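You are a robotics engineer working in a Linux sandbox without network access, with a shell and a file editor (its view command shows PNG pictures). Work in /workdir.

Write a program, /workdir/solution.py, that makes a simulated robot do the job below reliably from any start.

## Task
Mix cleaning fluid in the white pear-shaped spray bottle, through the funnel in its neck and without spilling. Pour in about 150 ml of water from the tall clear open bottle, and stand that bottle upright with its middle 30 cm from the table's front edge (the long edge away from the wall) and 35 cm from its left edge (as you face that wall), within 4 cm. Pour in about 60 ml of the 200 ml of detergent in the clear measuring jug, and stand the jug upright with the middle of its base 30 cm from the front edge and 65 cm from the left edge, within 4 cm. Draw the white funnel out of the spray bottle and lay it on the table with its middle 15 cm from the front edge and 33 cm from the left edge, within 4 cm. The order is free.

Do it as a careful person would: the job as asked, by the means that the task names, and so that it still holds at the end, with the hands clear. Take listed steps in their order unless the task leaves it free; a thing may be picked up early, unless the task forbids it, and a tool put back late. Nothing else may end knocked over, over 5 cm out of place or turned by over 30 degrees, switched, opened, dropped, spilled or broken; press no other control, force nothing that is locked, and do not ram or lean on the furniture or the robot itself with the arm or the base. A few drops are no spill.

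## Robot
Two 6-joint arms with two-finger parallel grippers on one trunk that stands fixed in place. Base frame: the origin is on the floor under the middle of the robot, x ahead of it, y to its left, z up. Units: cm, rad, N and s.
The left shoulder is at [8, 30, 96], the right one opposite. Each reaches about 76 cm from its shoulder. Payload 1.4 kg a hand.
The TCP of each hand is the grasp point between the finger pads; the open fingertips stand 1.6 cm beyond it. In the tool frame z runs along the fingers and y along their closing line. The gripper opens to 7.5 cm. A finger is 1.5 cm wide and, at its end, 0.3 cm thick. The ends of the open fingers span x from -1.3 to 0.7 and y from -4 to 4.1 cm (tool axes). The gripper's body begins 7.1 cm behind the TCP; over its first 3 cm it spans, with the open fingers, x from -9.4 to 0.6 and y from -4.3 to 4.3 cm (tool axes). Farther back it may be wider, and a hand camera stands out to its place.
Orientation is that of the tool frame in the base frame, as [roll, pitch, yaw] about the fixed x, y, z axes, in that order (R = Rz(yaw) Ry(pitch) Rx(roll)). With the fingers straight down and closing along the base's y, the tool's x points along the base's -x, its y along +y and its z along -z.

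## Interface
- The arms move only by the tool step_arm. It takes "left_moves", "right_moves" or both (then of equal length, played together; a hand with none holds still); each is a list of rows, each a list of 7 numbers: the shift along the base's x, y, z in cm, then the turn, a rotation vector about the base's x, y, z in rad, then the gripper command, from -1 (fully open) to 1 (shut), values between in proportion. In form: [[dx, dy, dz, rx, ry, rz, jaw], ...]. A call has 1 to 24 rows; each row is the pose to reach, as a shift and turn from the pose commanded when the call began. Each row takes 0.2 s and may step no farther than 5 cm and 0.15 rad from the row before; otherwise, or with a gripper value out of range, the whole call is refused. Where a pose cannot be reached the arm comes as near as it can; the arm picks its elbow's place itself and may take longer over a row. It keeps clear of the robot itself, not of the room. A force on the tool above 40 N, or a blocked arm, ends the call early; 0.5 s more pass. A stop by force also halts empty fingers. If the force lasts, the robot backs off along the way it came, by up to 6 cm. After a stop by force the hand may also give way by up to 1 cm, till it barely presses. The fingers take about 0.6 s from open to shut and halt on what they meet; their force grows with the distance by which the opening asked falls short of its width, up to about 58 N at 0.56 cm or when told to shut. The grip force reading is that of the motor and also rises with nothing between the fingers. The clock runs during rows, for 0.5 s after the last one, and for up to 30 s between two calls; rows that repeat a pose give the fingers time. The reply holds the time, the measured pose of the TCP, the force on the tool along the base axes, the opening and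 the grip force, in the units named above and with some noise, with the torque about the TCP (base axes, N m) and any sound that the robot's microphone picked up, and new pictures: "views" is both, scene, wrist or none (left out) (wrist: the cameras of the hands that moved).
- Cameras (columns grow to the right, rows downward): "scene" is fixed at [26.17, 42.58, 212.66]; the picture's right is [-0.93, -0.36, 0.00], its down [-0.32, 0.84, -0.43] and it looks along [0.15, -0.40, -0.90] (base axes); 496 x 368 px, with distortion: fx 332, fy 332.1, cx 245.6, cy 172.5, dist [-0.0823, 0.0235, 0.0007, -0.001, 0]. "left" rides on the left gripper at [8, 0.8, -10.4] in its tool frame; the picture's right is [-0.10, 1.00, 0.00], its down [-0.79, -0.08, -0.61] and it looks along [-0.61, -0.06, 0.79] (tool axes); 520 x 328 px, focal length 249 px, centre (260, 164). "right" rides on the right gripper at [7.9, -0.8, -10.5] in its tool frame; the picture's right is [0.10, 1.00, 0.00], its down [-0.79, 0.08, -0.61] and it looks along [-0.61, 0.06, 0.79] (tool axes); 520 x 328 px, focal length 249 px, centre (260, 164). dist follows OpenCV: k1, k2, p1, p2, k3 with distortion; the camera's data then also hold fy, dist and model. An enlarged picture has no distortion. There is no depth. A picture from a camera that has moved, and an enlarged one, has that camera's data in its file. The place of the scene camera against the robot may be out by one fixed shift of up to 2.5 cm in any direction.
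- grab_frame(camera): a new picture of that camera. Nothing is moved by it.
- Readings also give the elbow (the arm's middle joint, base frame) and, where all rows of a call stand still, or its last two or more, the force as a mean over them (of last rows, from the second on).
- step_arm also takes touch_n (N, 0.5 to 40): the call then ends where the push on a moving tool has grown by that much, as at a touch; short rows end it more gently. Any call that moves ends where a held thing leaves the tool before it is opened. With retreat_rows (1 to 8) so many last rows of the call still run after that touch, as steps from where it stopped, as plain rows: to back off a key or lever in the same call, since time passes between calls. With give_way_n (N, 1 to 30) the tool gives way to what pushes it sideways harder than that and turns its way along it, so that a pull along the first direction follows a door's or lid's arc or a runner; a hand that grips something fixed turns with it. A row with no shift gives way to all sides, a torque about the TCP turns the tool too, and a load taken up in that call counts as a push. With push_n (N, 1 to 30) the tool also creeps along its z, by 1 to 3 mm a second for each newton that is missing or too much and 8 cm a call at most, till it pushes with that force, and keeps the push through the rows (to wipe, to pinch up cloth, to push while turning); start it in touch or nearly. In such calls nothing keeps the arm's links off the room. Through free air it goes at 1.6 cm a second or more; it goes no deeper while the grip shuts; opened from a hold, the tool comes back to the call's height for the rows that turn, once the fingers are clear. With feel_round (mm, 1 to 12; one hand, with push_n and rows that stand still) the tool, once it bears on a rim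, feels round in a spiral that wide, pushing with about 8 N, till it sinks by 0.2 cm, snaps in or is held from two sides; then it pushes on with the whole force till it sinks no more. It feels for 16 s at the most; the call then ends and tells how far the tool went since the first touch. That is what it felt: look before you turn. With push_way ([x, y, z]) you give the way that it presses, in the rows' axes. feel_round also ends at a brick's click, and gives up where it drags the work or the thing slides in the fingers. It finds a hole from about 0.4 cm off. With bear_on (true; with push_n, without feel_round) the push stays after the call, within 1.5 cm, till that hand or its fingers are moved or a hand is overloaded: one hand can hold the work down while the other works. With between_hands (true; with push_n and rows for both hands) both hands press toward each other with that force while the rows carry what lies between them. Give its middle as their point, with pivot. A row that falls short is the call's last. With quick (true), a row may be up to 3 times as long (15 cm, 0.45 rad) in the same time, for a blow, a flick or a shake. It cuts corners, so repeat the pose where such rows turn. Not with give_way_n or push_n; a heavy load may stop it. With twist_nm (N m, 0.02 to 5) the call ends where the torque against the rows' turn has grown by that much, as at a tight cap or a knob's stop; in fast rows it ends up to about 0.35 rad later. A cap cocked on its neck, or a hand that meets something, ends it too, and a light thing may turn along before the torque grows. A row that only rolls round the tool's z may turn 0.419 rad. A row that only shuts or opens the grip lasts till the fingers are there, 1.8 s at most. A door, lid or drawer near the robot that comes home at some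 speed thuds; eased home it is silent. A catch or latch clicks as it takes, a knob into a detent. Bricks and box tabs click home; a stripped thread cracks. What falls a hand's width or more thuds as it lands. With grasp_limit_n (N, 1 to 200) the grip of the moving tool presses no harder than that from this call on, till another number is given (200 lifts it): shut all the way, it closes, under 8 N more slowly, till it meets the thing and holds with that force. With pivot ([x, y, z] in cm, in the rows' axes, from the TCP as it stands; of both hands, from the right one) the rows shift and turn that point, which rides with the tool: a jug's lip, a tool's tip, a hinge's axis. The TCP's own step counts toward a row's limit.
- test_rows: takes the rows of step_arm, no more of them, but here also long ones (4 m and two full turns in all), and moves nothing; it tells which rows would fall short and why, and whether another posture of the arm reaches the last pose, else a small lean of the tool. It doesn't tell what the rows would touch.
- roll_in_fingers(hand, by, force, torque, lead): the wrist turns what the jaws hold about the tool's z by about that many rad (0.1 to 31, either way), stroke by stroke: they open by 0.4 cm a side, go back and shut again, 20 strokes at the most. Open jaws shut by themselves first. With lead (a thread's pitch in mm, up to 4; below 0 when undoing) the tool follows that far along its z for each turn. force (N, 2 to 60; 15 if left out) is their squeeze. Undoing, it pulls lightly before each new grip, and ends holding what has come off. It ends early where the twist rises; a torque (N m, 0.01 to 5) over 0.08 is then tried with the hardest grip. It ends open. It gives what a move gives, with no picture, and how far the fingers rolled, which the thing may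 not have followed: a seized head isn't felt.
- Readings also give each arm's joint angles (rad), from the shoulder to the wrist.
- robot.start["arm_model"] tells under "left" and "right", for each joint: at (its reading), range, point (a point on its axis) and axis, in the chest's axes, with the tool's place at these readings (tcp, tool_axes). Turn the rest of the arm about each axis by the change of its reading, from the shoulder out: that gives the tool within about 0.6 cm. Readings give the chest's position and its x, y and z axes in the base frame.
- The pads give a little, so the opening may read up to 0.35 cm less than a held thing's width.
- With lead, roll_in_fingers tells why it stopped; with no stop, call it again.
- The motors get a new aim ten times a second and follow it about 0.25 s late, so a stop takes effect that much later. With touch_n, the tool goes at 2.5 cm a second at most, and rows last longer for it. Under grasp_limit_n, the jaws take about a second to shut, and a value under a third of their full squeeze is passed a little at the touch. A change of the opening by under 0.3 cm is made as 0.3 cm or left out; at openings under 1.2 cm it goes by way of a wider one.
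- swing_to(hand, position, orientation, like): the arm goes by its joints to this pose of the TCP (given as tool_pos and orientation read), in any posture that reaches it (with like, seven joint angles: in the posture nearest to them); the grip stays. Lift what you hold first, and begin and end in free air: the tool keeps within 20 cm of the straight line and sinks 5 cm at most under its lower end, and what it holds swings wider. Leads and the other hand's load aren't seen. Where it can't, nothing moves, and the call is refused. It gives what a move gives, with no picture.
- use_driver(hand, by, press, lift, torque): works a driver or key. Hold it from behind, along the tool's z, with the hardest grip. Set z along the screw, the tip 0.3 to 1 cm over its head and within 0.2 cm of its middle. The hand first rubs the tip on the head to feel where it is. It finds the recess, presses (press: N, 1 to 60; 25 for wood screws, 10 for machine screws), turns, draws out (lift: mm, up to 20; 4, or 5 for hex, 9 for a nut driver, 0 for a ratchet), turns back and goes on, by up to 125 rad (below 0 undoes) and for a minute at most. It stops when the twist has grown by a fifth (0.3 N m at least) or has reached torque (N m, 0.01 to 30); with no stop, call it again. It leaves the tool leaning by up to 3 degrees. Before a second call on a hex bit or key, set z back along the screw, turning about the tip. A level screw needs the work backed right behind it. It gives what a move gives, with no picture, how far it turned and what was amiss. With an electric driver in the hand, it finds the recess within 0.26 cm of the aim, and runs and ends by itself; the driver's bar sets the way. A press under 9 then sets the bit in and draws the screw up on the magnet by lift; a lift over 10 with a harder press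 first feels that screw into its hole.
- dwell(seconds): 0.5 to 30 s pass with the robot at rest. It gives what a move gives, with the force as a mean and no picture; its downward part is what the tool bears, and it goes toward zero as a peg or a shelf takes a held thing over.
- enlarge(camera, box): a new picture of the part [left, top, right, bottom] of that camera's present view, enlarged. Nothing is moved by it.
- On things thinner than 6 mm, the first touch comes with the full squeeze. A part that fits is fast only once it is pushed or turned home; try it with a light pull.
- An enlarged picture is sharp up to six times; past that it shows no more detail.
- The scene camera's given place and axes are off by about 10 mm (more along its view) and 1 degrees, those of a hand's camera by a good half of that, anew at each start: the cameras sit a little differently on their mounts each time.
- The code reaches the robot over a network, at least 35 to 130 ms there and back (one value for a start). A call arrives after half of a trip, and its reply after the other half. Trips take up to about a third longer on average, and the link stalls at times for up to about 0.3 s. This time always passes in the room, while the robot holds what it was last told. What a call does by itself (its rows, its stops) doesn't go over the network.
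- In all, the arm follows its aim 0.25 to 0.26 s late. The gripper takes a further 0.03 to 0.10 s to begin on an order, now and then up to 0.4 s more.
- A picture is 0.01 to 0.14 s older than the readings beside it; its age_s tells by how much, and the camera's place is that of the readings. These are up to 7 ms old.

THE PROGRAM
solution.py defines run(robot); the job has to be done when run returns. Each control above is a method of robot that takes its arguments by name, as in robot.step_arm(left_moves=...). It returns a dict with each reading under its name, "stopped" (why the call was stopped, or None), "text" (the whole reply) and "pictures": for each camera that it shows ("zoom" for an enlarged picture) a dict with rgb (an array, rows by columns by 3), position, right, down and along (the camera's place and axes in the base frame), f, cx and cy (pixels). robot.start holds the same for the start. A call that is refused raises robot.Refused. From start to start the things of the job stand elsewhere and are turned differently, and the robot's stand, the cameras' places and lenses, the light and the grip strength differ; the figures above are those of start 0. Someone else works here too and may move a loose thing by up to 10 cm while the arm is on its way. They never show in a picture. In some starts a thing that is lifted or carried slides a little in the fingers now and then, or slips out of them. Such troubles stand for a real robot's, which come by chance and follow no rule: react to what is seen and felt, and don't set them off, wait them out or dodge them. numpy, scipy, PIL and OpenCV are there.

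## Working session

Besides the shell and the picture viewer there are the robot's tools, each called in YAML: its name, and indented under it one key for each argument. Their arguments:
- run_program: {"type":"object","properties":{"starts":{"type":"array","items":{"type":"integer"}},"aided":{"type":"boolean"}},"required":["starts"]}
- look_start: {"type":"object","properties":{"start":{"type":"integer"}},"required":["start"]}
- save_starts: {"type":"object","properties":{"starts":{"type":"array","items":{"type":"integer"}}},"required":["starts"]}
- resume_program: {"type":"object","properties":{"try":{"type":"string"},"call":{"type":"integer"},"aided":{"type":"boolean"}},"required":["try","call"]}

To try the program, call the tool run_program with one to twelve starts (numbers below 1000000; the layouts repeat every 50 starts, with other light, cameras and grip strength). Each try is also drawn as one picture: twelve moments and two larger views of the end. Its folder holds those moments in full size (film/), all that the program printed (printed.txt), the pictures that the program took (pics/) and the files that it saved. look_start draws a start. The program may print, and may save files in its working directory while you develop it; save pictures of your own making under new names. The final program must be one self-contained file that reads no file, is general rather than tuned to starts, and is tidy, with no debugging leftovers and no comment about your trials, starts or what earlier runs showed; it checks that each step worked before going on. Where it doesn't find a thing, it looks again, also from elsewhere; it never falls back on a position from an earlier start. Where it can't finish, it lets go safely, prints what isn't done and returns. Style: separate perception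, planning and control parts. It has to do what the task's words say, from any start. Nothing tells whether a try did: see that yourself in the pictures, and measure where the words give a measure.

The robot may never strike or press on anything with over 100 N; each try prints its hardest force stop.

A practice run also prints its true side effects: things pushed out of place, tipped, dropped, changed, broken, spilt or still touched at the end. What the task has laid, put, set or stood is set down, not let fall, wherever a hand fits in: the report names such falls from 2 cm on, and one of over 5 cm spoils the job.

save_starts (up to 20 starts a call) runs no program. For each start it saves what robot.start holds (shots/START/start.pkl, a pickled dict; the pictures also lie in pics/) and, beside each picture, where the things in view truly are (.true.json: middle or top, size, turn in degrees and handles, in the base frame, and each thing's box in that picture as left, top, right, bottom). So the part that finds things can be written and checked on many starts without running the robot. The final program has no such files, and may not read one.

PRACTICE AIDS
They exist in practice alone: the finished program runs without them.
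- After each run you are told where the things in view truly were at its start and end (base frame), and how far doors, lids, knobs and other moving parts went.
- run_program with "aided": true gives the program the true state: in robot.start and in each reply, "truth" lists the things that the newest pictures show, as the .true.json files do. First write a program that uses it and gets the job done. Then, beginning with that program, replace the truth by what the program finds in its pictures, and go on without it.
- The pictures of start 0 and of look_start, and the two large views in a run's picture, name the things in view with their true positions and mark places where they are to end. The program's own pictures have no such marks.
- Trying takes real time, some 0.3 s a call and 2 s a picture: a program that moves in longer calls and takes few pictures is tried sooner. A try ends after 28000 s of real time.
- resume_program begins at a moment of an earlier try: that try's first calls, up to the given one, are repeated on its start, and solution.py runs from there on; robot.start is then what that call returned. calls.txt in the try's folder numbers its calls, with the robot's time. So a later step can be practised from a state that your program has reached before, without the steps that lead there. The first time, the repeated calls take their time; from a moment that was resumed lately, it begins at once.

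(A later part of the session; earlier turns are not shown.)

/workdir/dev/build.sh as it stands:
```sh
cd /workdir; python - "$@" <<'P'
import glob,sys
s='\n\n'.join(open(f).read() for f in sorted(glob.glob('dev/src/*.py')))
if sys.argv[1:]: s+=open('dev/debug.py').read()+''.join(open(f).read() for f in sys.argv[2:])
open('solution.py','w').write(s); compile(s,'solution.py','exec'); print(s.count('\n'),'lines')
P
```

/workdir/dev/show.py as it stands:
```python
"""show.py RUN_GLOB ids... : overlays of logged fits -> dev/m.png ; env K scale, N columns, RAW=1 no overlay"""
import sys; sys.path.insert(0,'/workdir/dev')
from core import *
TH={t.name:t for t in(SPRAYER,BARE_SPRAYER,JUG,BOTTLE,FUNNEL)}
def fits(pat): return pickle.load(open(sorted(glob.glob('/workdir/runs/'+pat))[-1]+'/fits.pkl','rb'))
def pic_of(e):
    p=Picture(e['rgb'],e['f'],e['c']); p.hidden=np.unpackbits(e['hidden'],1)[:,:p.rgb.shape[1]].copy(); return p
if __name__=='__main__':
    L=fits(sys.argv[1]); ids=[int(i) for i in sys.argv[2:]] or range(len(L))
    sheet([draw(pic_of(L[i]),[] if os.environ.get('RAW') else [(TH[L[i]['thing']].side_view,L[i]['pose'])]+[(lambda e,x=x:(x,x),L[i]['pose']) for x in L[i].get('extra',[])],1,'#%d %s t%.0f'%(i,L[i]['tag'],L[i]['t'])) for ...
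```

```bash
cd /workdir && cat dev/src/50_planning.py dev/debug.py dev/v.sh
```

```text
# ----------------------------------------------------------------------------------------------
# Planning: free space and routes
# ----------------------------------------------------------------------------------------------

TOO_RISKY = 20.0


def tool_pose(position, azimuth, pitch):
    """The tool pointing toward the azimuth and down by the pitch, with its camera under it."""
    return make_pose(position) @ turn(z=azimuth) @ turn(y=np.pi / 2 + pitch)


def rest_pose(side):
    return tool_pose((29, 38 * SIDES[side], 113), 17 * DEG * SIDES[side], 20 * DEG)


def lookout_pose(side, table):
    """A pose from which the hand's camera overlooks the table."""
    position = np.array([24, 28 * SIDES[side], 112.0])
    azimuth = bearing(apply(table, (25, -50, 0)) - position)
    return tool_pose(position + 6 * heading(azimuth), np.clip(azimuth, -40 * DEG, 40 * DEG), 55 * DEG)


def clearance(balls, obstacles):
    """For each set of balls in a stack, the narrowest gap to the obstacles."""
    flat = balls.reshape(-1, 4)
    gaps = (cdist(flat[:, :3], obstacles[:, :3]) - obstacles[:, 3]).min(1, initial=99) - flat[:, 3]
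    return gaps.reshape(balls.shape[:-1]).min(-1)


def shortfall(value, enough):
    return np.maximum(1 - value / enough, 0) ** 2


class Space:
    """The room that one arm has, with a given opening and maybe a thing in its fingers."""

    def __init__(self, world, arm, opening, thing=None, hold=None):
        self.arm = arm
        self.obstacles = world.balls(arm, thing)
        self.clutter, self.blind_spots = world.clutter, world.blind_spots
        self.hand = hand_balls(opening)
        self.cargo = place_balls(inverse(hold), thing.balls) if thing and hold is not None else np.zeros((0, 4))

    def risk(self, poses):
        """For each pose of the tool: 0 where all is wide, more near things and near the joints' ends."""
        flat = poses.reshape(-1, 4, 4)
        joints, room = joints_for(self.arm.side, self.arm.to_reading(flat))
        risks = np.full(len(flat), np.inf)
        reachable = np.flatnonzero(room > 0.04)
        for first in range(0, len(reachable), 200):
            part = reachable[first:first + 200]
            links = arm_balls(self.arm.side, joints[part]) + np.r_[self.arm.bias[:3], 0]
            own = np.concatenate([place_balls(flat[part], self.hand), links], 1)
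            balls = np.concatenate([own, place_balls(flat[part], self.cargo)], 1)
            gap, height = clearance(balls, self.obstacles), (own[..., 2] - own[..., 3]).min(1) - TABLE_HEIGHT
            risks[part] = (6 * shortfall(gap, 4) + 20 * shortfall(gap, 0.6) + 25 * shortfall(height, 2)
                           + 3 * shortfall(room[part], 0.3)
                           + 2 * np.minimum(shortfall(clearance(balls, self.clutter), 2), 3))
        return risks.reshape(poses.shape[:-2])

    def blindness(self, poses):
        """For each pose of the tool, a cost if the camera has failed to see from about there."""
        eyes = (poses @ self.arm.camera.mount)[..., None, :3, 3]
        return 6.0 * (np.linalg.norm(eyes - self.blind_spots, axis=-1) < 6).sum(-1)

    def route(self, start, goal):
        """Poses by which straight moves lead from start to goal."""
        rng, count = np.random.default_rng(0), 250
        steps = np.clip(rng.uniform(-0.2, 1.2, (count, 1)), 0, 1) * difference(goal, start)
        vias = nudge(steps, start[:3, 3]) @ start
        scale = rng.uniform(0.2, 1, count)
        vias[:, :3, :3] = turn(z=rng.normal(0, 20 * DEG, count) * scale)[:, :3, :3] @ vias[:, :3, :3]
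        vias[:, :3, 3] += rng.uniform((-24, -16, -3), (6, 16, 22), (count, 3)) * scale[:, None]
        cargo = place_balls(vias, self.cargo)
        aloft = (cargo[..., 2] - cargo[..., 3]).min(1, initial=999) > TABLE_HEIGHT + LIFT - 0.5
        nodes = np.concatenate([[start, goal], vias[aloft & (self.risk(vias) < 2)][:60]])
        limit = max(TOO_RISKY, np.nan_to_num(self.risk(nodes[:2]), posinf=0).max() + 1)
        costs = 6 + cdist(nodes[:, :3, 3], nodes[:, :3, 3]) + 10 * cdist(*[nodes[:, :3, :3].reshape(-1, 9)] * 2)
        checked = set()
        while True:
            lengths, previous = dijkstra(costs, indices=0, return_predecessors=True)
            if not np.isfinite(lengths[1]):
                raise Trouble(f"there is no free way for the {self.arm.side} arm")
            path = [1]
            while path[0]:
                path.insert(0, previous[path[0]])
            legs = set(zip(path, path[1:])) - checked
            if not legs:
                return nodes[path[1:]]
            for a, b in legs:
                risks = self.risk(between(nodes[a], nodes[b]))
                costs[a, b] = costs[b, a] = costs[a, b] + 4 * risks.sum() if risks.max() < limit else np.inf
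                checked |= {(a, b), (b, a)}


# ----------------------------------------------------------------------------------------------
# Planning: grips, places and pours
# ----------------------------------------------------------------------------------------------

# way: poses of the tool in the thing's frame; it looks from the first two and shuts at the last.
# widths: between which openings the fingers halt if they have the thing.
Grip = namedtuple("Grip", "way opening force widths")
Choice = namedtuple("Choice", "cost arm grip place target")

# While a vessel tips, its lip stays this far short of the funnel's middle and this far over its rim.
POUR_WAYS = {BOTTLE: {"tilt": [0, 25, 45, 58, 72, 90], "short": [11, 6.5, 3, 1.5, 1, 1], "over": [6, 8, 9, 7, 4.5, 3.5]},
             JUG: {"tilt": [0, 25, 45, 60, 80], "short": [10.5, 6.5, 3.5, 1.6, 1.4], "over": [4, 5, 6.5, 5, 4]}}
WATCH_TILT = 45 * DEG


def side_grips(vessel):
    """Grips from which a roll of the wrist tips the vessel, to the left or to the right."""
    for azimuth in (-np.pi / 2, np.pi / 2):
        if vessel is BOTTLE:
            way = [tool_pose(height * UP - back * heading(azimuth), azimuth, pitch * DEG)
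                   for back, height, pitch in ((14.5, 13.5, 28), (6.5, 12.2, 11), (-0.6, 11.7, 11))]
            yield Grip(np.array(way), FULL_OPENING, 200, (5.0, 6.2))
        else:
            way = [tool_pose([-9.55, 0, height] - back * heading(azimuth), azimuth, pitch * DEG)
                   for back, height, pitch in ((10, 11, 28), (4.5, 8.7, 20), (0, 8.7, 20))]
            yield Grip(np.array(way), 3.2, 200, (0.6, 1.6))


def rim_grips(thing):
    """Grips that come down astride the rim, away from the jug's spout and handle or the funnel's tab."""
    if thing is JUG:
        angles, radius, force, widths = np.r_[45:150:10, -45:-150:-10], 5.85, 200, (0.15, 1.3)
        ways = [((9, 19.5, 33), (-0.3, 17.3, 33), (-0.3, 13.2, 35))]
    else:
        angles, radius, force, widths = np.r_[40:321:10], 4.5, 20, (0.08, 1.1)
        ways = [((8, 12.8, 24), (0, 12.2, 21), (0, 9.5, 27)), ((8, 12.4, 17), (0, 11.9, 14), (0, 9.4, 20))]
    for angle, quarter in lattice(angles, [-90, 90]) * DEG:
        for stops in ways:
            way = [tool_pose(radius * heading(angle) - back * heading(angle + quarter) + height * UP,
                             angle + quarter, pitch * DEG) for back, height, pitch in stops]
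            yield Grip(np.array(way), 3.0, force, widths)


def stem_grips():
    """Grips for a funnel that stands on its mouth."""
    for azimuth in np.arange(0, 360, 15) * DEG:
        way = [tool_pose(height * UP - back * heading(azimuth), azimuth, 35 * DEG)
               for back, height in ((10, 12), (4, 9), (0, 7.8))]
        yield Grip(inverse(FUNNEL_UPTURNED) @ np.array(way), 4.0, 20, (0.5, 1.8))


def handling_costs(world, arm, thing, grip, places, stops=3):
    """The risk of taking the thing from each of these places, or (by two stops of the way) of leaving it there."""
    hold = grip.way[-1]
    space, ways = Space(world, arm, grip.opening, thing), places[:, None] @ grip.way[-stops:]
    empty = space.risk(ways).max(1) + space.blindness(ways[:, :2]).max(1) * (stops > 2)
    laden = np.full(len(places), np.inf)
    open_to = empty < TOO_RISKY
    lifted = shift(z=np.array([0, LIFT])) @ places[open_to, None] @ hold
    laden[open_to] = Space(world, arm, np.mean(grip.widths), thing, hold).risk(lifted).max(1)
    slant = wrap(bearing((places @ hold)[:, :3, 2]) - bearing(places[:, :3, 3] - shoulder_of(arm.side)))
    return np.maximum(empty, laden) + 0.5 * slant ** 2


def plan_put(world, arm, thing, grip, goal):
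    """The cheapest pose in which to leave the thing at the goal, and its cost."""
    offsets = np.r_[[[0, 0, 0]], 1.5 * heading(np.arange(0, 360, 60) * DEG)]
    resting = np.eye(4)[None]
    if thing is FUNNEL:     # on its side, with the tab where it keeps the funnel from rolling, or on its mouth
        resting = np.r_[FUNNEL_LYING @ turn(z=np.array([-46, 46]) * DEG), [FUNNEL_UPTURNED]]
        resting = make_pose(-apply(resting, FUNNEL_MIDDLE) * [1, 1, 0]) @ resting
    offset, yaw, rest = lattice(range(len(offsets)), range(0, 360, 10), range(len(resting))).T
    places = standing(np.c_[goal[:2] + offsets[offset, :2], yaw * DEG]) @ resting[rest]
    costs = handling_costs(world, arm, thing, grip, places, 2) + 1.0 * (offset > 0)
    return places[costs.argmin()], costs.min()


def pour_poses(sprayer, vessel, stance, tilts):
    """Poses of the vessel as it tips over the funnel.

    The stance is the direction it tips to, and a bank about its own axis, which saves reach.
    """
    way, (direction, bank) = POUR_WAYS[vessel], stance
    short, over = (np.interp(np.divide(tilts, DEG), way["tilt"], way[key]) for key in ("short", "over"))
    lip = make_pose(sprayer[:3, 3] + SPRAYER_TOP * UP) @ turn(z=direction) @ shift(-short, 0, over)
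    return lip @ turn(y=tilts) @ make_pose(-vessel.lip) @ turn(z=bank)


def gauge_pose(upright, volume):
    """The hand leans the bottle till its camera, which looks up at the water's surface, sees the table mirrored there."""
    return upright @ turn(y=-np.interp(volume, [120, 270], [15, 0]) * DEG)


def pour_tilts(vessel, kept):
    return np.linspace(0, vessel.tilt_keeping(kept) + 5 * DEG, 10)


def plan_pour(world, arm, vessel, grip, kept):
    """The cheapest stance in which to tip the vessel till it keeps this much, and its cost."""
    stances = lattice(np.arange(0, 360, 8), span(24, 6)) * DEG
    poses = pour_poses(world.places[SPRAYER], vessel, stances.T[..., None], pour_tilts(vessel, kept)) @ grip.way[-1]
    if vessel is BOTTLE:
        poses = np.concatenate([poses, gauge_pose(poses[:, :1], kept)], 1)
    risks = Space(world, arm, np.mean(grip.widths), vessel, grip.way[-1]).risk(poses)
    costs = risks.max(1) + 0.3 * risks.mean(1) + 0.5 * np.cos(stances[:, 0]) ** 2
    costs += (2 if vessel.round else 20) * stances[:, 1] ** 2 + 0.5 * SIDES[arm.side] * np.sin(stances[:, 0]) + 0.5
    return stances[costs.argmin()], costs.min()


def pouring_grips(world, vessel, kept, goal):
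    """The arms and grips with which the vessel can be poured from (if kept is given) and stood at its goal."""
    for arm in world.arms:
        for grip in side_grips(vessel):
            cost = plan_put(world, arm, vessel, grip, goal)[1]
            if kept is not None:
                cost += plan_pour(world, arm, vessel, grip, kept)[1]
            if cost < TOO_RISKY:
                yield arm, grip, cost


def cheapest(choices, what):
    best = min(choices, key=lambda choice: choice.cost, default=None)
    if best is None or not best.cost < 2 * TOO_RISKY:
        raise Trouble(f"no arm has room to {what}")
    return best


def pick_choices(world, vessel, grips):
    """Ways to take the vessel, as it stands, with one of the pouring grips."""
    places = world.places[vessel] @ turn(z=np.arange(0, 360 if vessel.round else 1, 5) * DEG)
    for arm, grip, later in grips:
        costs = handling_costs(world, arm, vessel, grip, places)
        if costs.min() < TOO_RISKY:
            yield Choice(costs.min() + later, arm, grip, places[costs.argmin()], None)


def turn_choices(world, grips):
    """Ways to take the jug by its rim and stand it where its handle is within reach, or nearer to that."""
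    place, yaws = world.places[JUG], np.arange(0, 360, 12) * DEG
    spots = lattice(world.table[0, 3] + np.arange(12, 27, 3.5), place[1, 3] + span(12, 4))
    targets = standing(np.c_[np.repeat(spots, len(yaws), 0), np.tile(yaws, len(spots))])
    later = np.full((len(spots), len(yaws)), np.inf)
    for arm, grip, cost in grips:
        costs = handling_costs(world, arm, JUG, grip, targets).reshape(later.shape)
        later = np.minimum(later, cost + ndimage.maximum_filter1d(costs, 3, mode="wrap"))
    apart = np.abs(wrap(yaws[:, None] - yaws))
    later = (later[:, None] + 4 * (apart > 0.01) + 2 * apart).min(2).ravel()
    later += 0.05 * np.linalg.norm(targets[:, :3, 3] - place[:3, 3], axis=1)
    for grip in rim_grips(JUG):
        for arm in world.arms:
            first = handling_costs(world, arm, JUG, grip, place[None])[0]
            if first < TOO_RISKY:
                costs = 3 + first + later + handling_costs(world, arm, JUG, grip, targets, 2)
                yield Choice(costs.min(), arm, grip, place, targets[costs.argmin()])


def plan_vessel(world, vessel, kept, goal):
    """How to take the vessel. Where the choice has a target, it is only to be stood there for a better grip."""
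    grips = list(pouring_grips(world, vessel, kept, goal))
    choices = list(pick_choices(world, vessel, grips))
    easy = min((cost for _, _, cost in grips), default=0) + 3
    if vessel is JUG and grips and not any(choice.cost < easy for choice in choices):
        choices += turn_choices(world, grips)
    return cheapest(choices, f"handle the {vessel.name}")


def draw_poses(seated, arm, lean):
    """Poses of the funnel on its way up through the neck. Leaning it toward the arm saves reach."""
    axis = np.cross(UP, unit((shoulder_of(arm.side) - seated[:3, 3]) * [1, 1, 0]))
    rises, shares = np.array([1.2, 2.5, 4.0, 6.0]), np.array([0.2, 0.5, 0.8, 1.0])
    leaning = nudge(np.c_[np.zeros((4, 3)), lean * shares[:, None] * axis], apply(seated, (16.5 - FUNNEL_SEAT) * UP))
    return leaning @ shift(z=rises) @ seated


def draw_choices(world, goal):
    """Ways to take the funnel and draw it out, such that it can be laid at its goal."""
    seated = world.places[SPRAYER] @ shift(z=FUNNEL_SEAT)
    leans = np.array([0, 8, 16, 24]) * DEG
    for arm in world.arms:
        space = Space(world, arm, 3.0, SPRAYER)
        draws = np.array([draw_poses(seated, arm, lean) for lean in leans])
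        for grip in rim_grips(FUNNEL):
            way = seated @ grip.way
            costs = (space.risk(way).max() + space.blindness(way[:2]).max() + 8 * (way[-1, 2, 2] + 0.5)
                     + space.risk(draws @ grip.way[-1]).max(1) + 3 * leans)
            if costs.min() < TOO_RISKY:
                cost = costs.min() + plan_put(world, arm, FUNNEL, grip, goal)[1]
                yield Choice(cost, arm, grip, seated, leans[costs.argmin()])


def pick_up_choices(world, goal):
    """Ways to take the funnel from the table, such that it can be laid at its goal."""
    place = world.places[FUNNEL]
    for arm in world.arms:
        for grip in [*rim_grips(FUNNEL), *stem_grips()]:
            cost = handling_costs(world, arm, FUNNEL, grip, place[None])[0]
            if cost < TOO_RISKY:
                yield Choice(cost + plan_put(world, arm, FUNNEL, grip, goal)[1], arm, grip, place, None)


def plan_watch(world, watcher, arm, stance, volume, kept):
    """A pose from which the free hand's camera sees the spray bottle and the liquid in the vessel over it."""
    vessel, sprayer = arm.held, world.places[SPRAYER]
    way = pour_poses(sprayer, vessel, stance, np.r_[WATCH_TILT, pour_tilts(vessel, kept)[::3]])
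    swept = [arm.balls(pose @ arm.hold) for pose in way]
    space = Space(world, watcher, FULL_OPENING)
    space.obstacles = np.concatenate([space.obstacles, *swept, *place_balls(way, vessel.balls)]) + [0, 0, 0, 2]
    surface = apply(way[0], vessel.filled(volume, way[0, 2, :3])[-2000::100])
    marks = surface if vessel is JUG else apply(way[0], lattice([-2, 2], [-2, 2], [0, 3, 20, 23]))
    sights = [(marks, 10, [vessel]), (apply(way[0], vessel.balls[:, :3]), 10, [vessel]),
              (apply(sprayer, lattice([-3, 3], [-3, 3], np.linspace(0, SPRAYER_TOP, 6))), 8, [vessel, SPRAYER])]
    target = (apply(way[0], vessel.middle) + apply(sprayer, SPRAYER.middle)) / 2
    eyes = lattice(np.arange(14, 48, 5.0), target[1] + SIDES[watcher.side] * np.arange(0, 50, 5.0), [104, 109, 114, 119])
    rays = unit(target - eyes)
    rolls, leads = lattice(span(90, 30), [16, 22, 30]).T * DEG
    aimed = tool_pose(eyes, bearing(rays), -np.arcsin(rays[:, 2]))[:, None]
    poses = aimed @ turn(z=rolls) @ turn(y=leads) @ make_pose(-watcher.camera.mount[:3, 3])
    costs = space.risk(poses) + space.blindness(poses)
    costs += (4 * (rays @ heading(stance[0])) ** 2 + 0.005 * (eyes[:, 2] - surface[0, 2]) ** 2
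              + 0.004 * (np.linalg.norm(target - eyes, axis=1) - 36) ** 2)[:, None]
    for points, weight, but in sights:
        blockers = np.r_[swept[0], world.balls(arm, watcher, *but)]
        seen = watcher.camera.covers(apply(inverse(poses), points)) & in_sight(eyes, points, blockers)[:, None]
        costs += weight * (1 - seen.mean(2))
    if not np.isfinite(costs.min()):
        raise Trouble(f"the {watcher.side} hand has no place to watch from")
    return poses.reshape(-1, 4, 4)[costs.argmin()]


def in_sight(eyes, points, balls):
    """For each eye and each point: whether no ball lies between them."""
    rays, centres = points - eyes[:, None], balls[:, :3] - eyes[:, None]
    along = np.clip(rays @ np.swapaxes(centres, 1, 2) / dot(rays, rays)[..., None], 0, 1)
    return (np.linalg.norm(along[..., None] * rays[:, :, None] - centres[:, None], axis=-1) > balls[:, 3]).all(2)


# ---- dev hooks (appended by build.sh dev) ----
import pickle as _pk, time as _tm, traceback as _tb
np.set_printoptions(precision=2, suppress=True, linewidth=200)
_LOG, _NOW = [], {"t": 0, "truth": {}}
_out = open("debug.txt", "w")
def _say(*a): print("%5.1f" % _NOW["t"], *a, file=_out, flush=True)
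def _p(T): return "%s az%d pitch%d" % (T[:3, 3].round(1), bearing(T[:3, 2]) / DEG, -np.arcsin(np.clip(T[2, 2],-1,1)) / DEG)
def _d(d): return "%s %s" % (d[:3].round(1), (d[3:] / DEG).round(1))
def _n(t): return {SPRAYER: "S", BARE_SPRAYER: "B", JUG: "J", BOTTLE: "W", FUNNEL: "F"}[t]
def _keep(tag, picture, thing, pose, **k):
    _LOG.append(dict(tag=tag, t=_NOW["t"], rgb=picture.rgb.astype("u1"), f=picture.focal, c=picture.centre, hidden=np.packbits(picture.hidden, 1), thing=thing and thing.name, pose=pose, **k))
    return len(_LOG) - 1
def _hook(owner, name):
    def deco(f):
        old = owner[name] if isinstance(owner, dict) else getattr(owner, name)
        new = lambda *a, **k: f(old, *a, **k)
        owner.__setitem__(name, new) if isinstance(owner, dict) else setattr(owner, name, new)
    return deco
_last = {}
@_hook(globals(), "refine")
def _(old, picture, outline, pose_of, *a):
    r = old(picture, outline, pose_of, *a); _last.update(pic=picture, pose=pose_of(r[0]), q=r[1]); return r
@_hook(globals(), "agreement_near")
def _(old, *a):
    keep = dict(_last); r = old(*a); _last.update(keep, h0=r); return r
@_hook(World, "find_drop")
def _(old, self, arm):
    r = old(self, arm); tr = _NOW["truth"].get(arm.held.name, {})
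    _say("drop %.1f foot believed %.1f true" % (r, arm.held_place[2, 3]), tr.get("foot_top_z"), "#%d" % _keep("scene", _last["pic"], arm.held, inverse(self.scene.pose) @ shift(z=-r) @ arm.held_place)); return r
@_hook(globals(), "fit")
def _(old, picture, outline, pose_of, *a):
    r = old(picture, outline, pose_of, *a); _last.update(pic=picture, pose=pose_of(r[0]), q=r[1], q0=r[1]); return r
@_hook(World, "_fit_from")
def _(old, self, arm, thing, *a):
    try: return old(self, arm, thing, *a)
    finally:
        _last["id"] = "#%d q%.2f/%.2f/%.2f" % (_keep(arm.side, _last["pic"], thing, _last["pose"]), _last["q0"], _last["q"], _last.get("h0", 0))
        if _last["q0"] < SURE_FROM_HAND: _say("  failed fit", _last["id"])
@_hook(HandCamera, "calibrate")
def _(old, self):
    m = self.mount; r = old(self); _say("calibrate", self.side, "q%.2f" % _last["q"], _d(difference(self.mount, m))); return r
@_hook(globals(), "find_on_table")
def _(old, picture, camera, thing, spots):
    r = old(picture, camera, thing, spots); _last["sq"] = r[1]
    if (r[1] < SURE[thing] + 0.04 or thing is FUNNEL) and picture.rgb.shape[1] < 600: _say("  weak scene fit", _n(thing), r[0][:2, 3], "q%.2f #%d" % (r[1], _keep("scene", picture, thing, inverse(camera) @ r[0])))
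    _last["scene"] = picture, inverse(camera) @ r[0]
    return r
@_hook(World, "refresh")
def _(old, self, thing, *a, **k):
    b = self.places.get(thing); r = old(self, thing, *a, **k)
    if r and (b is None or moved(b, self.places[thing]) > 0.5): _say("  scene:", _n(thing), "q%.2f" % _last["sq"], apply(self.places[thing], FUNNEL_MIDDLE if thing is FUNNEL else thing.middle)[:2] - self.table[:2, 3], "yaw %d" % (bearing(self.places[thing][:3, 0]) / DEG), "" if b is None else "MOVED " + _d(difference(self.places[thing], b)) + " #%d" % _keep("scene", _last["scene"][0], thing, _last["scene"][1]))
    return r
@_hook(World, "survey")
def _(old, self, *a):
    r = old(self, *a)
    if "off" not in _NOW and SPRAYER in self.places and "spray bottle" in _NOW["truth"]: _NOW["off"] = (self.places[SPRAYER][:3, 3] - _NOW["truth"]["spray bottle"]["centre"]) * [1, 1, 0]
    _pk.dump((self.clutter, self.table), open("clutter.pkl", "wb")); return r
@_hook(World, "sight")
def _(old, self, arm, thing, *a, **k):
    r = old(self, arm, thing, *a, **k); _say("sight", arm.side, _n(thing), _last["id"], "surprise %.2f bias" % r, _d(arm.bias)); return r
def _err(arm):
    tr = _NOW["truth"].get(arm.held.name)
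    if not tr: return ""
    m = apply(arm.held_place, {FUNNEL: FUNNEL_MIDDLE, JUG: (-1.35, 0, 7.25), BOTTLE: (0, 0, 11.45)}[arm.held])
    return "tilt %.1f/%s err %s" % (tilt_of(arm.held_place) / DEG, tr.get("tilt"), (m - tr["centre"] - _NOW.get("off", 0)).round(1))
@_hook(World, "sight_held")
def _(old, self, arm, *a, **k):
    h = arm.hold; old(self, arm, *a, **k)
    _say("held", _n(arm.held), _last["id"], "" if h is arm.hold else "HOLD " + _d(difference(arm.hold, h)), _err(arm))
    _LOG[-1].update(place=arm.held_place)
@_hook(World, "watch")
def _(old, self, watcher, arm, *a):
    r = old(self, watcher, arm, *a)
    _say("watch", _n(arm.held), _last["id"], "in tool", _d(difference(inverse(arm.pose) @ r @ arm.hold, np.eye(4))), _err(arm))
    _LOG[-1].update(place=arm.held_place); return r
@_hook(Arm, "note_slide")
def _(old, self, *a):
    h = self.hold; old(self, *a); _say("HOLD", _d(difference(self.hold, h)), _err(self))
@_hook(Arm, "_send")
def _(old, self, *a, **k):
    def rel():
        tr = self.held and _NOW["truth"].get(self.held.name)
        return tr and apply(inverse(self.reading), tr["centre"]).tolist()
    b, o = rel(), self.opening; old(self, *a, **k); c = rel()
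    if b and c and np.linalg.norm(np.subtract(b, c)) > 1.2: _say("  TRUESLIDE", _n(self.held), np.subtract(c, b).round(1), o, self.opening, _err(self))
@_hook(globals(), "read_gauge")
def _(old, picture, vessel, view, up, expected, doubt):
    r = old(picture, vessel, view, up, expected, doubt)
    _last["c"] = r[1]; _say("GAUGE", _n(vessel), "#%d" % (len(_LOG) - 1), "%.1f c%.2f expected %.0f" % (*r, expected))
    _LOG[-1].update(gauge=(view, up, expected, doubt), extra=[vessel.waterlines(vessel.filled(r[0], up)[-1] @ up, up)[0][::3]]); return r
@_hook(Dose, "note_pour")
def _(old, self, tilt):
    _last["aimed"] = self.next_tilt; old(self, tilt)
@_hook(Dose, "note_level")
def _(old, self, volume):
    p = self.last_pour; old(self, volume)
    if not p: _say("DOSE fill %.1f c%.2f" % (volume, _last["c"]))
    if p: _say("DOSE aimed %.1f %s left %.1f c%.2f poured %.1f lag %.1f" % (_last["aimed"] / DEG, _last.get("tt") or p[0] / DEG, volume, _last["c"], self.poured, self.lag / DEG))
@_hook(Arm, "wait")
def _(old, self, seconds):
    old(self, seconds)
    if seconds > 3 and self.held: _last["tt"] = _err(self)
@_hook(Arm, "shut")
def _(old, self, thing, grip, place):
    try: old(self, thing, grip, place)
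    finally: _say("shut", self.side, _n(thing), self.opening, _p(self.pose), "off", _d(difference(inverse(place) @ self.pose, grip.way[-1])))
@_hook(Arm, "let_go")
def _(old, self, *a):
    _say("let go", self.side, _p(self.pose), "miss", _d(difference(self.reading, self.goal)), "trim", _d(self.trim), _NOW["truth"].get(self.held and self.held.name, {}).get("foot_top_z")); r = self.reading
    old(self, *a); _say("   sprang", _d(difference(self.reading, r)))
@_hook(Arm, "move")
def _(old, self, *a, **k):
    old(self, *a, **k); d = difference(self.reading, self.goal)
    if np.linalg.norm(d[:3]) > 1.7: _say("  move", self.side, _p(self.goal), "miss", _d(d), "load", self.load[3:])
@_hook(globals(), "cheapest")
def _(old, choices, what):
    r = old(choices, what); _say("plan", what, r.arm.side, "cost %.1f" % r.cost, _p(r.place @ r.grip.way[-1])); return r
@_hook(globals(), "plan_watch")
def _(old, world, watcher, arm, stance, *a):
    r = old(world, watcher, arm, stance, *a); _say("stance", wrap(stance) / DEG, "eye", (r @ watcher.camera.mount)[:3, 3].round()); return r
@_hook(Trouble, "__init__")
def _(old, self, *a): old(self, *a); _say("TROUBLE", *a)
class _Robot:
    def __init__(s, r): s.r = r; s.start = r.start; s.Refused = r.Refused
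    def __getattr__(s, n):
        def call(**k):
            r = getattr(s.r, n)(**k); _NOW["t"] = r.get("t", _NOW["t"])
            if r.get("truth"): _NOW["truth"].update({t["name"]: t for t in r["truth"]})
            extra = [l for l in r["text"].split("\n") if not l.startswith(("left_", "right_", "chest", "t:", "left joints", "right joints")) and l.strip()]
            if extra and not r.get("pictures"): _say("  text:", extra)
            return r
        return call
@_hook(globals(), "run")
def _(old, robot):
    try: old(_Robot(robot))
    except Exception: _say(_tb.format_exc()); print("CRASH", _tb.format_exc()[-300:])
    finally: _pk.dump(_LOG, open("fits.pkl", "wb"))
# v.sh RUN [pattern]: key lines
cd /workdir/runs; for d in $(ls -d $1_start* | sort -V); do echo "== $d"; grep -E "${2:-DOSE|TROUBLE|drop|^.....\ HOLD|TRUESLIDE|MOVED|text|Error}" $d/debug.txt | cut -c1-${W:-150} | head -${H:-70}; done
```

```bash
cd /workdir && ls runs/018_start1 && head -40 runs/018_start1/debug.txt | cut -c1-220 && sed -n 20,45p runs/018_start1/calls.txt | cut -c1-200
```

```text
calls.txt
clutter.pkl
debug.txt
film
film.png
fits.pkl
pics
printed.txt
solution.py
  3.4 calibrate left q0.98 [-0.  -0.   0.4] [0.2 0.4 0.1]
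  7.8 calibrate right q0.95 [-0.4  0.2  1.3] [-0.5 -0.   0.2]
  7.8   scene: S q0.94 [ 21.   -46.05] yaw -166 
  7.8   scene: J q0.88 [ 21.98 -77.93] yaw -99 
  7.8   scene: W q0.68 [ 19.91 -20.64] yaw 0 
  7.8 plan handle the water bottle left cost 1.4 [ 53.   24.9 103.7] az-4 pitch11
 13.5 sight left W #0 q0.69/0.69/0.04 surprise 3.46 bias [-1.6  0.9 -0.5] [2.1 4.4 0.3]
 17.0 sight left W #1 q0.80/0.80/0.60 surprise 0.79 bias [-1.1  0.9 -1. ] [2.2 3.8 0.3]
 20.6 sight left W #2 q0.78/0.78/0.78 surprise 0.21 bias [-1.1  0.8 -1.2] [2.2 3.1 0.3]
 26.4 shut left W 5.62 [ 53.   24.9 103.9] az-4 pitch10 off [-0.   0.1  0.2] [ 0.4 -0.2 -0.2]
 29.4   TRUESLIDE W [ 5.   0.2 -0.3] 5.62 5.58 tilt 2.7/1 err [ 0.7 -0.3  4.9]
 29.4   move left [ 54.1  24.1 108.4] az-5 pitch7 miss [0.3 0.1 1.7] [-0.5 -3.1  0.1] load [3.27]
 31.1 drop 4.8 foot believed 96.9 true [92.0, 115.0] #3
 31.1 HOLD [-0.   0.3  4.8] [0. 0. 0.] tilt 3.3/1 err [ 0.6 -0.5  0. ]
 31.1 TROUBLE the water bottle slid in the fingers
 33.3   text: ['stopped in row 5 (left hand): the held thing left the tool; the commanded pose is now the measured one']
 35.4 TROUBLE the water bottle slipped out of the left hand
 39.0   move left [ 29.  38. 113.] az17 pitch19 miss [-0.4  0.  -5.1] [-3.6  9.2 -0. ] load [0.]
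 39.0   weak scene fit W [50.9   5.83] q0.19 #4
 44.2   text: ['heard: thud']
 44.2   move left [ 29.4  23.  113.2] az-39 pitch51 miss [-0.1  0.2 -3.8] [4.3 5.  1.2] load [0.]
 44.2 TROUBLE the left hand does not see the measuring jug
 44.2   failed fit #5 q0.14/0.14/0.88
 44.2 sight left S #6 q0.73/0.73/0.44 surprise 1.77 bias [-1.5  0.9 -0.2] [ 1.7  2.1 -0.6]
 44.2   weak scene fit W [ 76.36 -23.39] q0.38 #7
 49.4   move left [ 29.  38. 113.] az17 pitch19 miss [-0.1 -0.1 -3.5] [-2.2  6.3 -0.3] load [0.]
 52.5 sight right J #8 q0.75/0.75/0.64 surprise 1.06 bias [-1.   0.3 -0.7] [ 0.6 -0.1  1.5]
 52.5 sight right S #9 q0.72/0.72/0.68 surprise 0.67 bias [-1.2 -0.  -0.7] [ 1.4 -0.6  1.5]
 57.2 plan handle the water bottle left cost 1.5 [ 66.8   7.5 103.7] az-40 pitch11
 61.2   move left [ 56.7  16.3 105.7] az-39 pitch25 miss [-0.1  0.4 -3.5] [3.7 5.  1. ] load [0.]
 61.2   weak scene fit W [66.99  5.89] q0.09 #10
 61.2   weak scene fit W [76.22  5.98] q0.18 #11
 61.2 TROUBLE the left hand does not see the water bottle
 61.2   failed fit #12 q0.02/0.02/0.87
 65.7   move left [ 29.  38. 113.] az16 pitch19 miss [ 0.2  0.1 -3.2] [-1.9  5.4  0.1] load [0.]
 65.7 plan handle the measuring jug right cost 2.9 [ 56.3 -23.  100.7] az-11 pitch19
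 69.0   weak scene fit W [65.71  5.9 ] q0.10 #13
 69.0   weak scene fit W [54.75  5.8 ] q0.18 #14
 69.0 sight right J #15 q0.62/0.62/0.26 surprise 0.77 bias [-1.4  1.  -0.7] [-1.5 -0.4  0.4]
 72.5   weak scene fit W [68.31  5.9 ] q0.09 #16
20 13.7 s enlarge
21 13.9 s enlarge
22 14.1 s grab_frame
23 16.2 s step_arm
24 17.0 s step_arm
25 17.1 s enlarge
26 17.3 s enlarge
27 17.5 s enlarge
28 17.6 s grab_frame
29 19.0 s step_arm
30 19.8 s step_arm
31 20.6 s step_arm
32 20.7 s enlarge
33 20.9 s enlarge
34 21.1 s enlarge
35 21.3 s grab_frame
36 23.6 s step_arm
37 24.5 s step_arm
38 24.6 s enlarge
39 24.8 s enlarge
40 24.9 s enlarge
41 26.4 s step_arm
42 29.4 s step_arm
43 30.2 s step_arm
44 31.1 s step_arm
45 31.2 s enlarge
```

View /workdir/runs/018_start1/film.png

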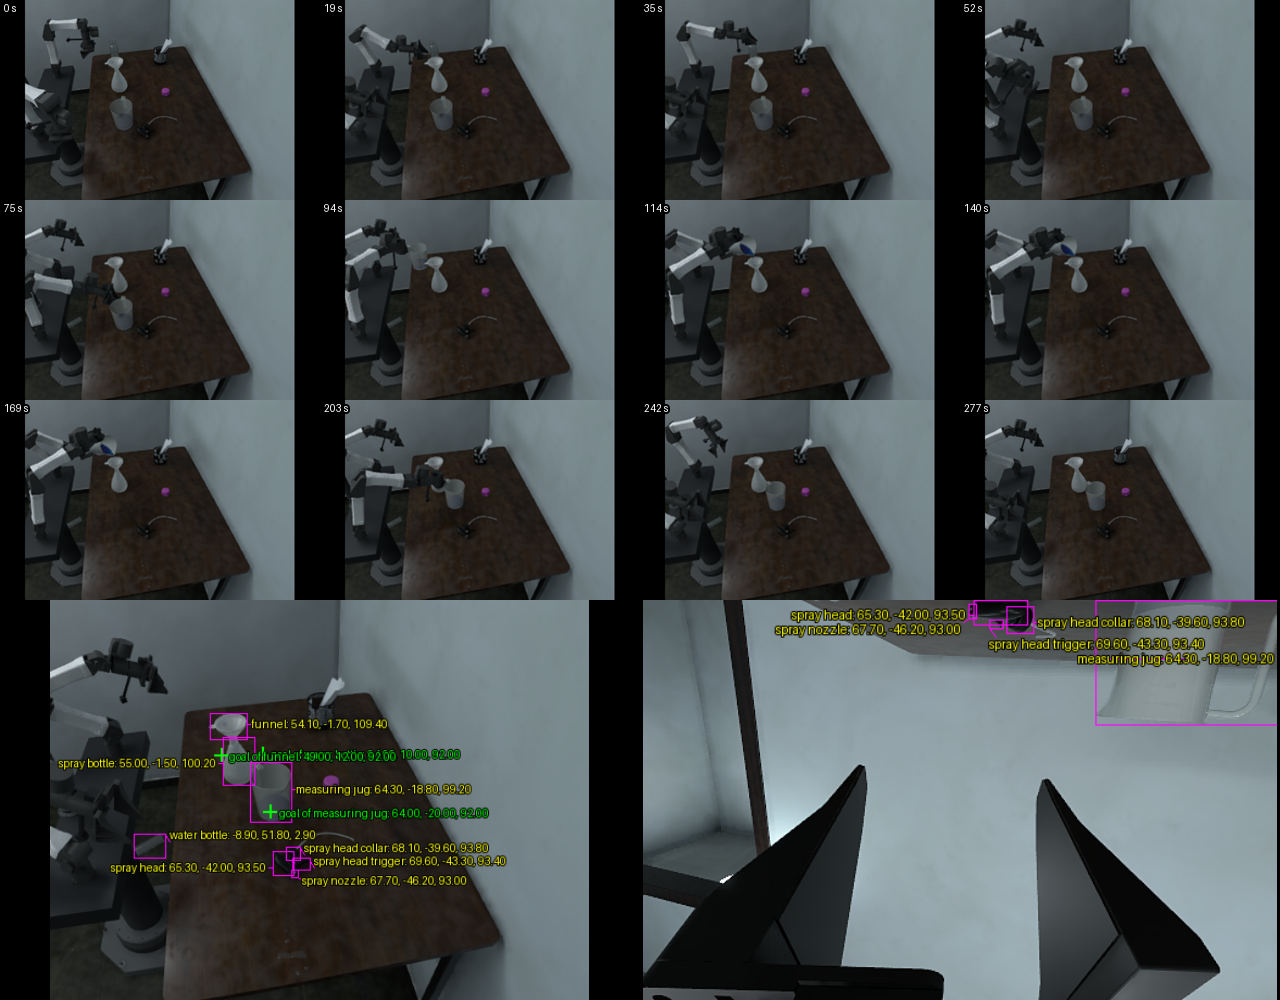

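```bash
cd /workdir && grep -h -B3 -A3 "TRUESLIDE" runs/01[5-7]_start1/debug.txt | cut -c1-200 | head -70; grep -l "left the tool" runs/*/debug.txt; grep -h "drop" runs/01[78]*/debug.txt | awk '$3>1.2' | head
```

```text
runs/018_start1/debug.txt
 31.1 drop 4.8 foot believed 96.9 true [92.0, 115.0] #3
```

```bash
cd /workdir && ls -d runs/*_start1; for r in $(ls -d runs/01*_start1); do echo == $r; grep -E "shut|drop|HOLD|TROUBLE|text|move left|let go" $r/debug.txt | cut -c1-170 | head -14; done
```

```text
runs/008_start1
runs/011_start1
runs/012_start1
runs/014_start1
runs/015_start1
runs/016_start1
runs/017_start1
runs/018_start1
== runs/011_start1
== runs/012_start1
== runs/014_start1
 27.1 shut left water bottle True 5.64 [ 53.   24.8 105.4] az-4 pitch10 off [-0.02  0.03 -0.1 ] [-0.2 -0.2 -0.1]
 53.9   move left [ 56.2   9.4 119. ] az-12 pitch16 miss [ 0.29 -0.38 -0.95] [ 0.9  1.2 -0.3] load [2.98]
 68.2   move left [ 56.3   9.6 119.1] az-12 pitch16 miss [ 0.23 -0.4  -0.92] [ 1.2  1.  -0. ] load [2.38]
119.5 shut right measuring jug True 0.97 [ 55.9 -23.  100.7] az-8 pitch20 off [0.17 0.01 0.02] [-0.3 -0.1 -0.2]
123.1 TROUBLE the right hand does not see the measuring jug #27 q0.58/0.58
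152.7 TROUBLE the left hand does not see the measuring jug #30 q0.55/0.53
165.2 TROUBLE the left hand does not see the measuring jug #35 q0.55/0.56
177.4 TROUBLE the left hand does not see the measuring jug #40 q0.55/0.54
199.7 TROUBLE the right hand does not see the measuring jug #45 q0.54/0.53
231.7 shut left funnel True 0.47 [ 54.9   3.4 114.4] az-17 pitch25 off [-0.08  0.47  0.72] [ 1.6  0.6 -0.5]
234.3   move left [ 54.7   3.  121.6] az-18 pitch13 miss [ 0.44 -0.25 -1.03] [ 0.4  1.1 -0.1] load [0.2]
== runs/015_start1
 26.4 shut left W 5.62 [ 53.   24.9 103.2] az-4 pitch9 off [-0.  0.  0.] [ 0.  -0.3 -0.1]
 57.0 TROUBLE the right hand does not see the water bottle
 63.4 TROUBLE there is no room to put the water bottle down
 63.4 TROUBLE there is no room to put the water bottle down
 63.4 TROUBLE there is no room to put the water bottle down
 63.4 TROUBLE there is no room to put the water bottle down
 63.4 TROUBLE there is no room to put the water bottle down
 63.4 TROUBLE there is no room to put the water bottle down
 63.4 TROUBLE there is no room to put the water bottle down
 63.4 TROUBLE there is no room to put the water bottle down
 63.4 TROUBLE there is no room to put the water bottle down
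 63.4 TROUBLE there is no room to put the water bottle down
 63.4 TROUBLE there is no room to put the water bottle down
 63.4 TROUBLE there is no room to put the water bottle down
== runs/016_start1
== runs/017_start1
 27.0 shut left W 5.63 [ 53.   24.9 103.5] az-4 pitch11 off [-0.   0.  -0.2] [-0.2  0.  -0.2]
 30.4 TROUBLE the left hand does not see the water bottle
 30.4 drop 0.1 foot believed 95.5 true [95.2, 118.2] #4
 37.8 TROUBLE the left hand does not see the water bottle
 49.2 TROUBLE the left hand does not see the water bottle
 72.5 watch W #12 q0.81/0.81/0.42 HOLD [-0.4 -0.1  0.1] [-0.3 -0.  -0. ]  tilt 46.0/46 err [ 0.6 -0.  -0.1]
 80.3 TROUBLE the left hand does not see the water bottle
112.7 held W #18 q0.41/0.41/0.14 HOLD [ 0.3 -0.7 -0.1] [ 6.7 -0.5 -0.1] tilt 6.9/14 err [ 1.  -0.2  0.7]
117.0 watch W #20 q0.72/0.76/0.25 HOLD [0.3 0.1 0.5] [-3.6  3.7  0. ]  tilt 39.7/42 err [ 1.5  0.1 -0.1]
125.3 held W #21 q0.44/0.44/0.28 HOLD [-0.6  0.  -0.1] [ 4.8 -7.1  0.1] tilt 11.2/18 err [ 1.  -0.5  0.4]
129.7 TROUBLE the right hand does not see the water bottle
137.6 held W #24 q0.42/0.42/0.30 HOLD [ 0.3  0.5 -0. ] [-1.7  2.2  0.1] tilt 3.7/10 err [ 0.3 -0.4  0.2]
145.3 let go left [ 52.6  25.  103.9] az-10 pitch4 miss [-0.   0.   0.3] [-0.  -0.5  0.1] trim [-0.  0.  0.] [-0. -0.  0.] [91.8, 115.5]
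166.9 shut left W 5.56 [ 54.1  24.5 103.9] az-5 pitch10 off [-0.   0.   0.2] [ 0.1  0.  -0.1]
== runs/018_start1
 26.4 shut left W 5.62 [ 53.   24.9 103.9] az-4 pitch10 off [-0.   0.1  0.2] [ 0.4 -0.2 -0.2]
 29.4   move left [ 54.1  24.1 108.4] az-5 pitch7 miss [0.3 0.1 1.7] [-0.5 -3.1  0.1] load [3.27]
 31.1 drop 4.8 foot believed 96.9 true [92.0, 115.0] #3
 31.1 HOLD [-0.   0.3  4.8] [0. 0. 0.] tilt 3.3/1 err [ 0.6 -0.5  0. ]
 31.1 TROUBLE the water bottle slid in the fingers
 33.3   text: ['stopped in row 5 (left hand): the held thing left the tool; the commanded pose is now the measured one']
 35.4 TROUBLE the water bottle slipped out of the left hand
 39.0   move left [ 29.  38. 113.] az17 pitch19 miss [-0.4  0.  -5.1] [-3.6  9.2 -0. ] load [0.]
 44.2   text: ['heard: thud']
 44.2   move left [ 29.4  23.  113.2] az-39 pitch51 miss [-0.1  0.2 -3.8] [4.3 5.  1.2] load [0.]
 44.2 TROUBLE the left hand does not see the measuring jug
 49.4   move left [ 29.  38. 113.] az17 pitch19 miss [-0.1 -0.1 -3.5] [-2.2  6.3 -0.3] load [0.]
 61.2   move left [ 56.7  16.3 105.7] az-39 pitch25 miss [-0.1  0.4 -3.5] [3.7 5.  1. ] load [0.]
 61.2 TROUBLE the left hand does not see the water bottlegrep: runs/011_start1/debug.txt: No such file or directory
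grep: runs/012_start1/debug.txt: No such file or directory
grep: runs/016_start1/debug.txt: No such file or directory
```

```bash
cd /workdir && for r in $(ls -d runs/018_start*); do echo == $r; awk '/shut .* J/{on=1} /shut .* [WF]/{on=0} on' $r/debug.txt | grep -E "DOSE|stance" | cut -c1-130; done
```

```text
== runs/018_start1
 94.3 stance [-48.  12.] eye [ 39.  39. 114.]
103.7 DOSE fill 202.5 c0.84
123.2 DOSE aimed 69.5 tilt 69.3/68 err [ 0.1 -0.6  0.1] left 190.5 c0.84 poured 12.0 lag 0.0
142.7 DOSE aimed 71.2 tilt 71.1/70 err [ 0.  -0.6  0. ] left 173.1 c0.86 poured 29.5 lag 0.8
161.2 DOSE aimed 72.3 tilt 71.9/71 err [ 0.1 -0.6  0.1] left 162.8 c0.85 poured 39.7 lag 0.9
179.5 DOSE aimed 72.7 tilt 72.7/72 err [ 0.1 -0.6  0. ] left 146.2 c0.86 poured 56.3 lag 0.7
== runs/018_start2
373.0 stance [104. -18.] eye [ 24.  -5. 109.]
380.7 DOSE fill 197.1 c0.96
398.3 DOSE aimed 69.8 tilt 69.8/71 err [-0.8  0.6 -0. ] left 172.0 c0.97 poured 25.2 lag -0.6
416.0 DOSE aimed 71.2 tilt 71.5/72 err [-0.8  0.7 -0.1] left 148.8 c0.97 poured 48.4 lag -0.4
434.7 DOSE aimed 72.1 tilt 72.4/73 err [-0.8  0.7 -0.1] left 116.7 c0.97 poured 80.5 lag -1.5
== runs/018_start3
171.6 stance [-48.  12.] eye [ 39.  40. 114.]
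182.7 DOSE fill 204.0 c0.97
200.4 DOSE aimed 69.4 tilt 69.6/69 err [ 0.1 -0.2 -0.2] left 181.7 c0.96 poured 22.3 lag -0.2
218.5 DOSE aimed 71.2 tilt 71.6/71 err [ 0.1 -0.1 -0.2] left 156.5 c0.96 poured 47.5 lag 0.3
237.3 DOSE aimed 72.3 tilt 72.4/72 err [ 0.1 -0.1 -0.3] left 142.0 c0.95 poured 62.0 lag 0.1
== runs/018_start4
163.4 stance [-48.  12.] eye [ 39.  37. 109.]
172.5 DOSE fill 197.2 c0.77
190.3 DOSE aimed 69.8 tilt 69.7/70 err [-0.1 -0.3 -0.3] left 181.5 c0.95 poured 15.6 lag -0.1
208.1 DOSE aimed 71.5 tilt 71.2/71 err [-0.  -0.3 -0.3] left 150.4 c0.95 poured 46.7 lag -0.6
226.6 DOSE aimed 71.9 tilt 72.0/72 err [-0.  -0.4 -0.3] left 140.0 c0.95 poured 57.2 lag -0.4
== runs/018_start6
169.4 stance [96. -6.] eye [ 14.  -9. 114.]
177.5 DOSE fill 216.2 c0.97
195.8 DOSE aimed 68.7 tilt 68.6/71 err [ 0.  -0.3 -0.3] left 179.3 c0.96 poured 37.0 lag -1.4
213.4 DOSE aimed 69.5 tilt 69.4/71 err [ 0.  -0.4 -0.2] left 161.8 c0.96 poured 54.4 lag -1.6
232.1 DOSE aimed 69.7 tilt 69.8/72 err [ 0.1 -0.4 -0.2] left 150.8 c0.96 poured 65.5 lag -1.9
== runs/018_start7
343.0 stance [-40.  12.] eye [ 34.  40. 119.]
350.9 DOSE fill 187.1 c0.75
369.8 DOSE aimed 70.4 tilt 70.4/70 err [0.2 0.6 0.3] left 160.6 c0.76 poured 26.6 lag -0.7
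388.5 DOSE aimed 71.8 tilt 71.6/71 err [0.2 0.6 0.3] left 140.9 c0.75 poured 46.2 lag -0.8
406.9 DOSE aimed 72.4 tilt 72.5/72 err [0.3 0.7 0.2] left 128.3 c0.76 poured 58.8 lag -0.6
== runs/018_start8
359.9 stance [104.  -6.] eye [ 19.  -7. 109.]
368.8 DOSE fill 201.2 c0.98
386.4 DOSE aimed 69.6 tilt 69.8/71 err [ 0.2  0.2 -0.3] left 170.1 c0.97 poured 31.1 lag -0.7
404.2 DOSE aimed 70.9 tilt 71.2/72 err [ 0.2  0.2 -0.2] left 131.9 c0.97 poured 69.3 lag -1.7
== runs/018_start9
477.2 stance [-40.   6.] eye [ 34.  39. 109.]
486.3 DOSE fill 198.9 c0.77
504.9 DOSE aimed 69.7 tilt 70.2/70 err [ 0.4 -0.5  0.1] left 163.2 c0.96 poured 35.7 lag -0.7
524.2 DOSE aimed 71.2 tilt 71.5/71 err [ 0.6 -0.6  0.2] left 151.6 c0.97 poured 47.3 lag -0.2
543.7 DOSE aimed 72.2 tilt 72.6/72 err [ 0.6 -0.6  0.2] left 128.4 c0.97 poured 70.5 lag -0.6
```

```bash
cd /workdir && for r in 2 8 9 4; do echo == $r; awk '/shut .* J/{on=1} /shut .* [WF]/{on=0} on' runs/018_start$r/debug.txt | grep -E "GAUGE|watch|HOLD" | cut -c1-130; done; cat dev/sh.py
```

```text
== 2
380.7 watch J #45 q0.67/0.61/0.27 in tool [-0.2  0.2  0.2] [-0.9 -0.1 -3.7] tilt 44.6/47 err [-0.6  0.8  0.2]
380.7 GAUGE J #45 197.1 c0.96 expected 200
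398.3 watch J #47 q0.66/0.61/0.55 in tool [0.  0.1 0.1] [-0.4 -1.1  0.7] tilt 45.2/45 err [-0.5  0.5 -0. ]
398.3 GAUGE J #47 172.0 c0.97 expected 173
416.0 watch J #49 q0.64/0.60/0.56 in tool [-0.1  0.   0.1] [-0.7 -0.8  0.6] tilt 45.3/45 err [-0.5  0.5 -0.1]
416.0 GAUGE J #49 148.8 c0.97 expected 145
434.7 watch J #52 q0.60/0.54/0.53 in tool [ 0.   0.1 -0.2] [-0.6 -0.2  0.2] tilt 45.3/45 err [-0.2  0.5  0.1]
434.7 GAUGE J #52 116.7 c0.97 expected 133
== 8
368.8 watch J #45 q0.75/0.71/0.31 in tool [-0.6  0.1  1.2] [-2.  -0.  -4.4] tilt 44.4/48 err [-0.6  0.5  0.1]
368.8 GAUGE J #45 201.2 c0.98 expected 200
386.4 watch J #47 q0.76/0.77/0.71 in tool [-0.3  0.2  0.6] [-3.5  0.4 -1.1] tilt 45.7/46 err [ 0.4  0.1 -0. ]
386.4 GAUGE J #47 170.1 c0.97 expected 174
404.2 watch J #49 q0.75/0.77/0.70 in tool [-0.3  0.2  0.6] [-3.4  0.5 -1. ] tilt 45.5/46 err [ 0.4  0.2 -0.1]
404.2 GAUGE J #49 131.9 c0.97 expected 147
== 9
486.3 watch J #58 q0.76/0.77/0.54 in tool [-0.1 -0.2  0.5] [-0.6 -1.4  1.2] tilt 44.5/46 err [ 0.  -0.6  0.4]
486.3 GAUGE J #58 198.9 c0.77 expected 200
504.9 watch J #60 q0.71/0.73/0.65 in tool [ 0.1 -0.2  0.1] [0.1 1.6 0.2] tilt 46.1/46 err [ 0.2 -0.1  0.2]
504.9 GAUGE J #60 163.2 c0.96 expected 166
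524.2 watch J #62 q0.67/0.69/0.42 in tool [ 0.3 -0.2  0.4] [0.1 3.9 0.7] tilt 45.6/45 err [ 0.3 -0.3  0.5]
524.2 GAUGE J #62 151.6 c0.97 expected 143
543.7 watch J #64 q0.66/0.68/0.52 in tool [ 0.2 -0.1  0.4] [0.  3.8 0.7] tilt 46.0/46 err [ 0.2 -0.3  0.5]
543.7 GAUGE J #64 128.4 c0.97 expected 134
568.6 HOLD [-0.   0.1  1.4] [0. 0. 0.] tilt 3.5/3 err [-0.7 -0.2 -0.3]
== 4
172.5 watch J #20 q0.77/0.77/0.26 in tool [-0.5 -0.4  1.2] [1.4 0.3 2.3] tilt 44.5/45 err [-0.6 -0.8  0.1]
172.5 GAUGE J #20 197.2 c0.77 expected 200
190.3 watch J #22 q0.78/0.76/0.72 in tool [-0.2 -0.2 -0.1] [ 0.3 -0.1  0.3] tilt 45.6/45 err [ 0.   0.1 -0.1]
190.3 GAUGE J #22 181.5 c0.95 expected 174
208.1 watch J #24 q0.75/0.72/0.70 in tool [-0.1 -0.1 -0. ] [ 0.8 -0.1 -0.1] tilt 45.6/45 err [-0.1  0.2 -0.1]
208.1 GAUGE J #24 150.4 c0.95 expected 158
226.6 watch J #26 q0.75/0.71/0.69 in tool [-0.1 -0.1  0. ] [ 0.9 -0.1 -0.2] tilt 46.0/45 err [-0.1  0.1 -0.1]
226.6 GAUGE J #26 140.0 c0.95 expected 137
import sys; sys.path.insert(0,'/workdir/dev')
from show import *
ims=[]
for a in sys.argv[1:]:
    pat,ids=a.split(':'); L=fits(pat); ids=[int(i) for i in ids.split(',')]
    ims+=[draw(pic_of(L[i]),[] if os.environ.get('RAW') else [(TH[L[i]['thing']].side_view,L[i]['pose'])]+[(lambda e,x=x:(x,x),L[i]['pose']) for x in L[i].get('extra',[])],1,'%s #%d'%(pat,i)) for i in ids]
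sheet(ims,int(os.environ.get('N',3)),k=float(os.environ.get('K',1)))
```

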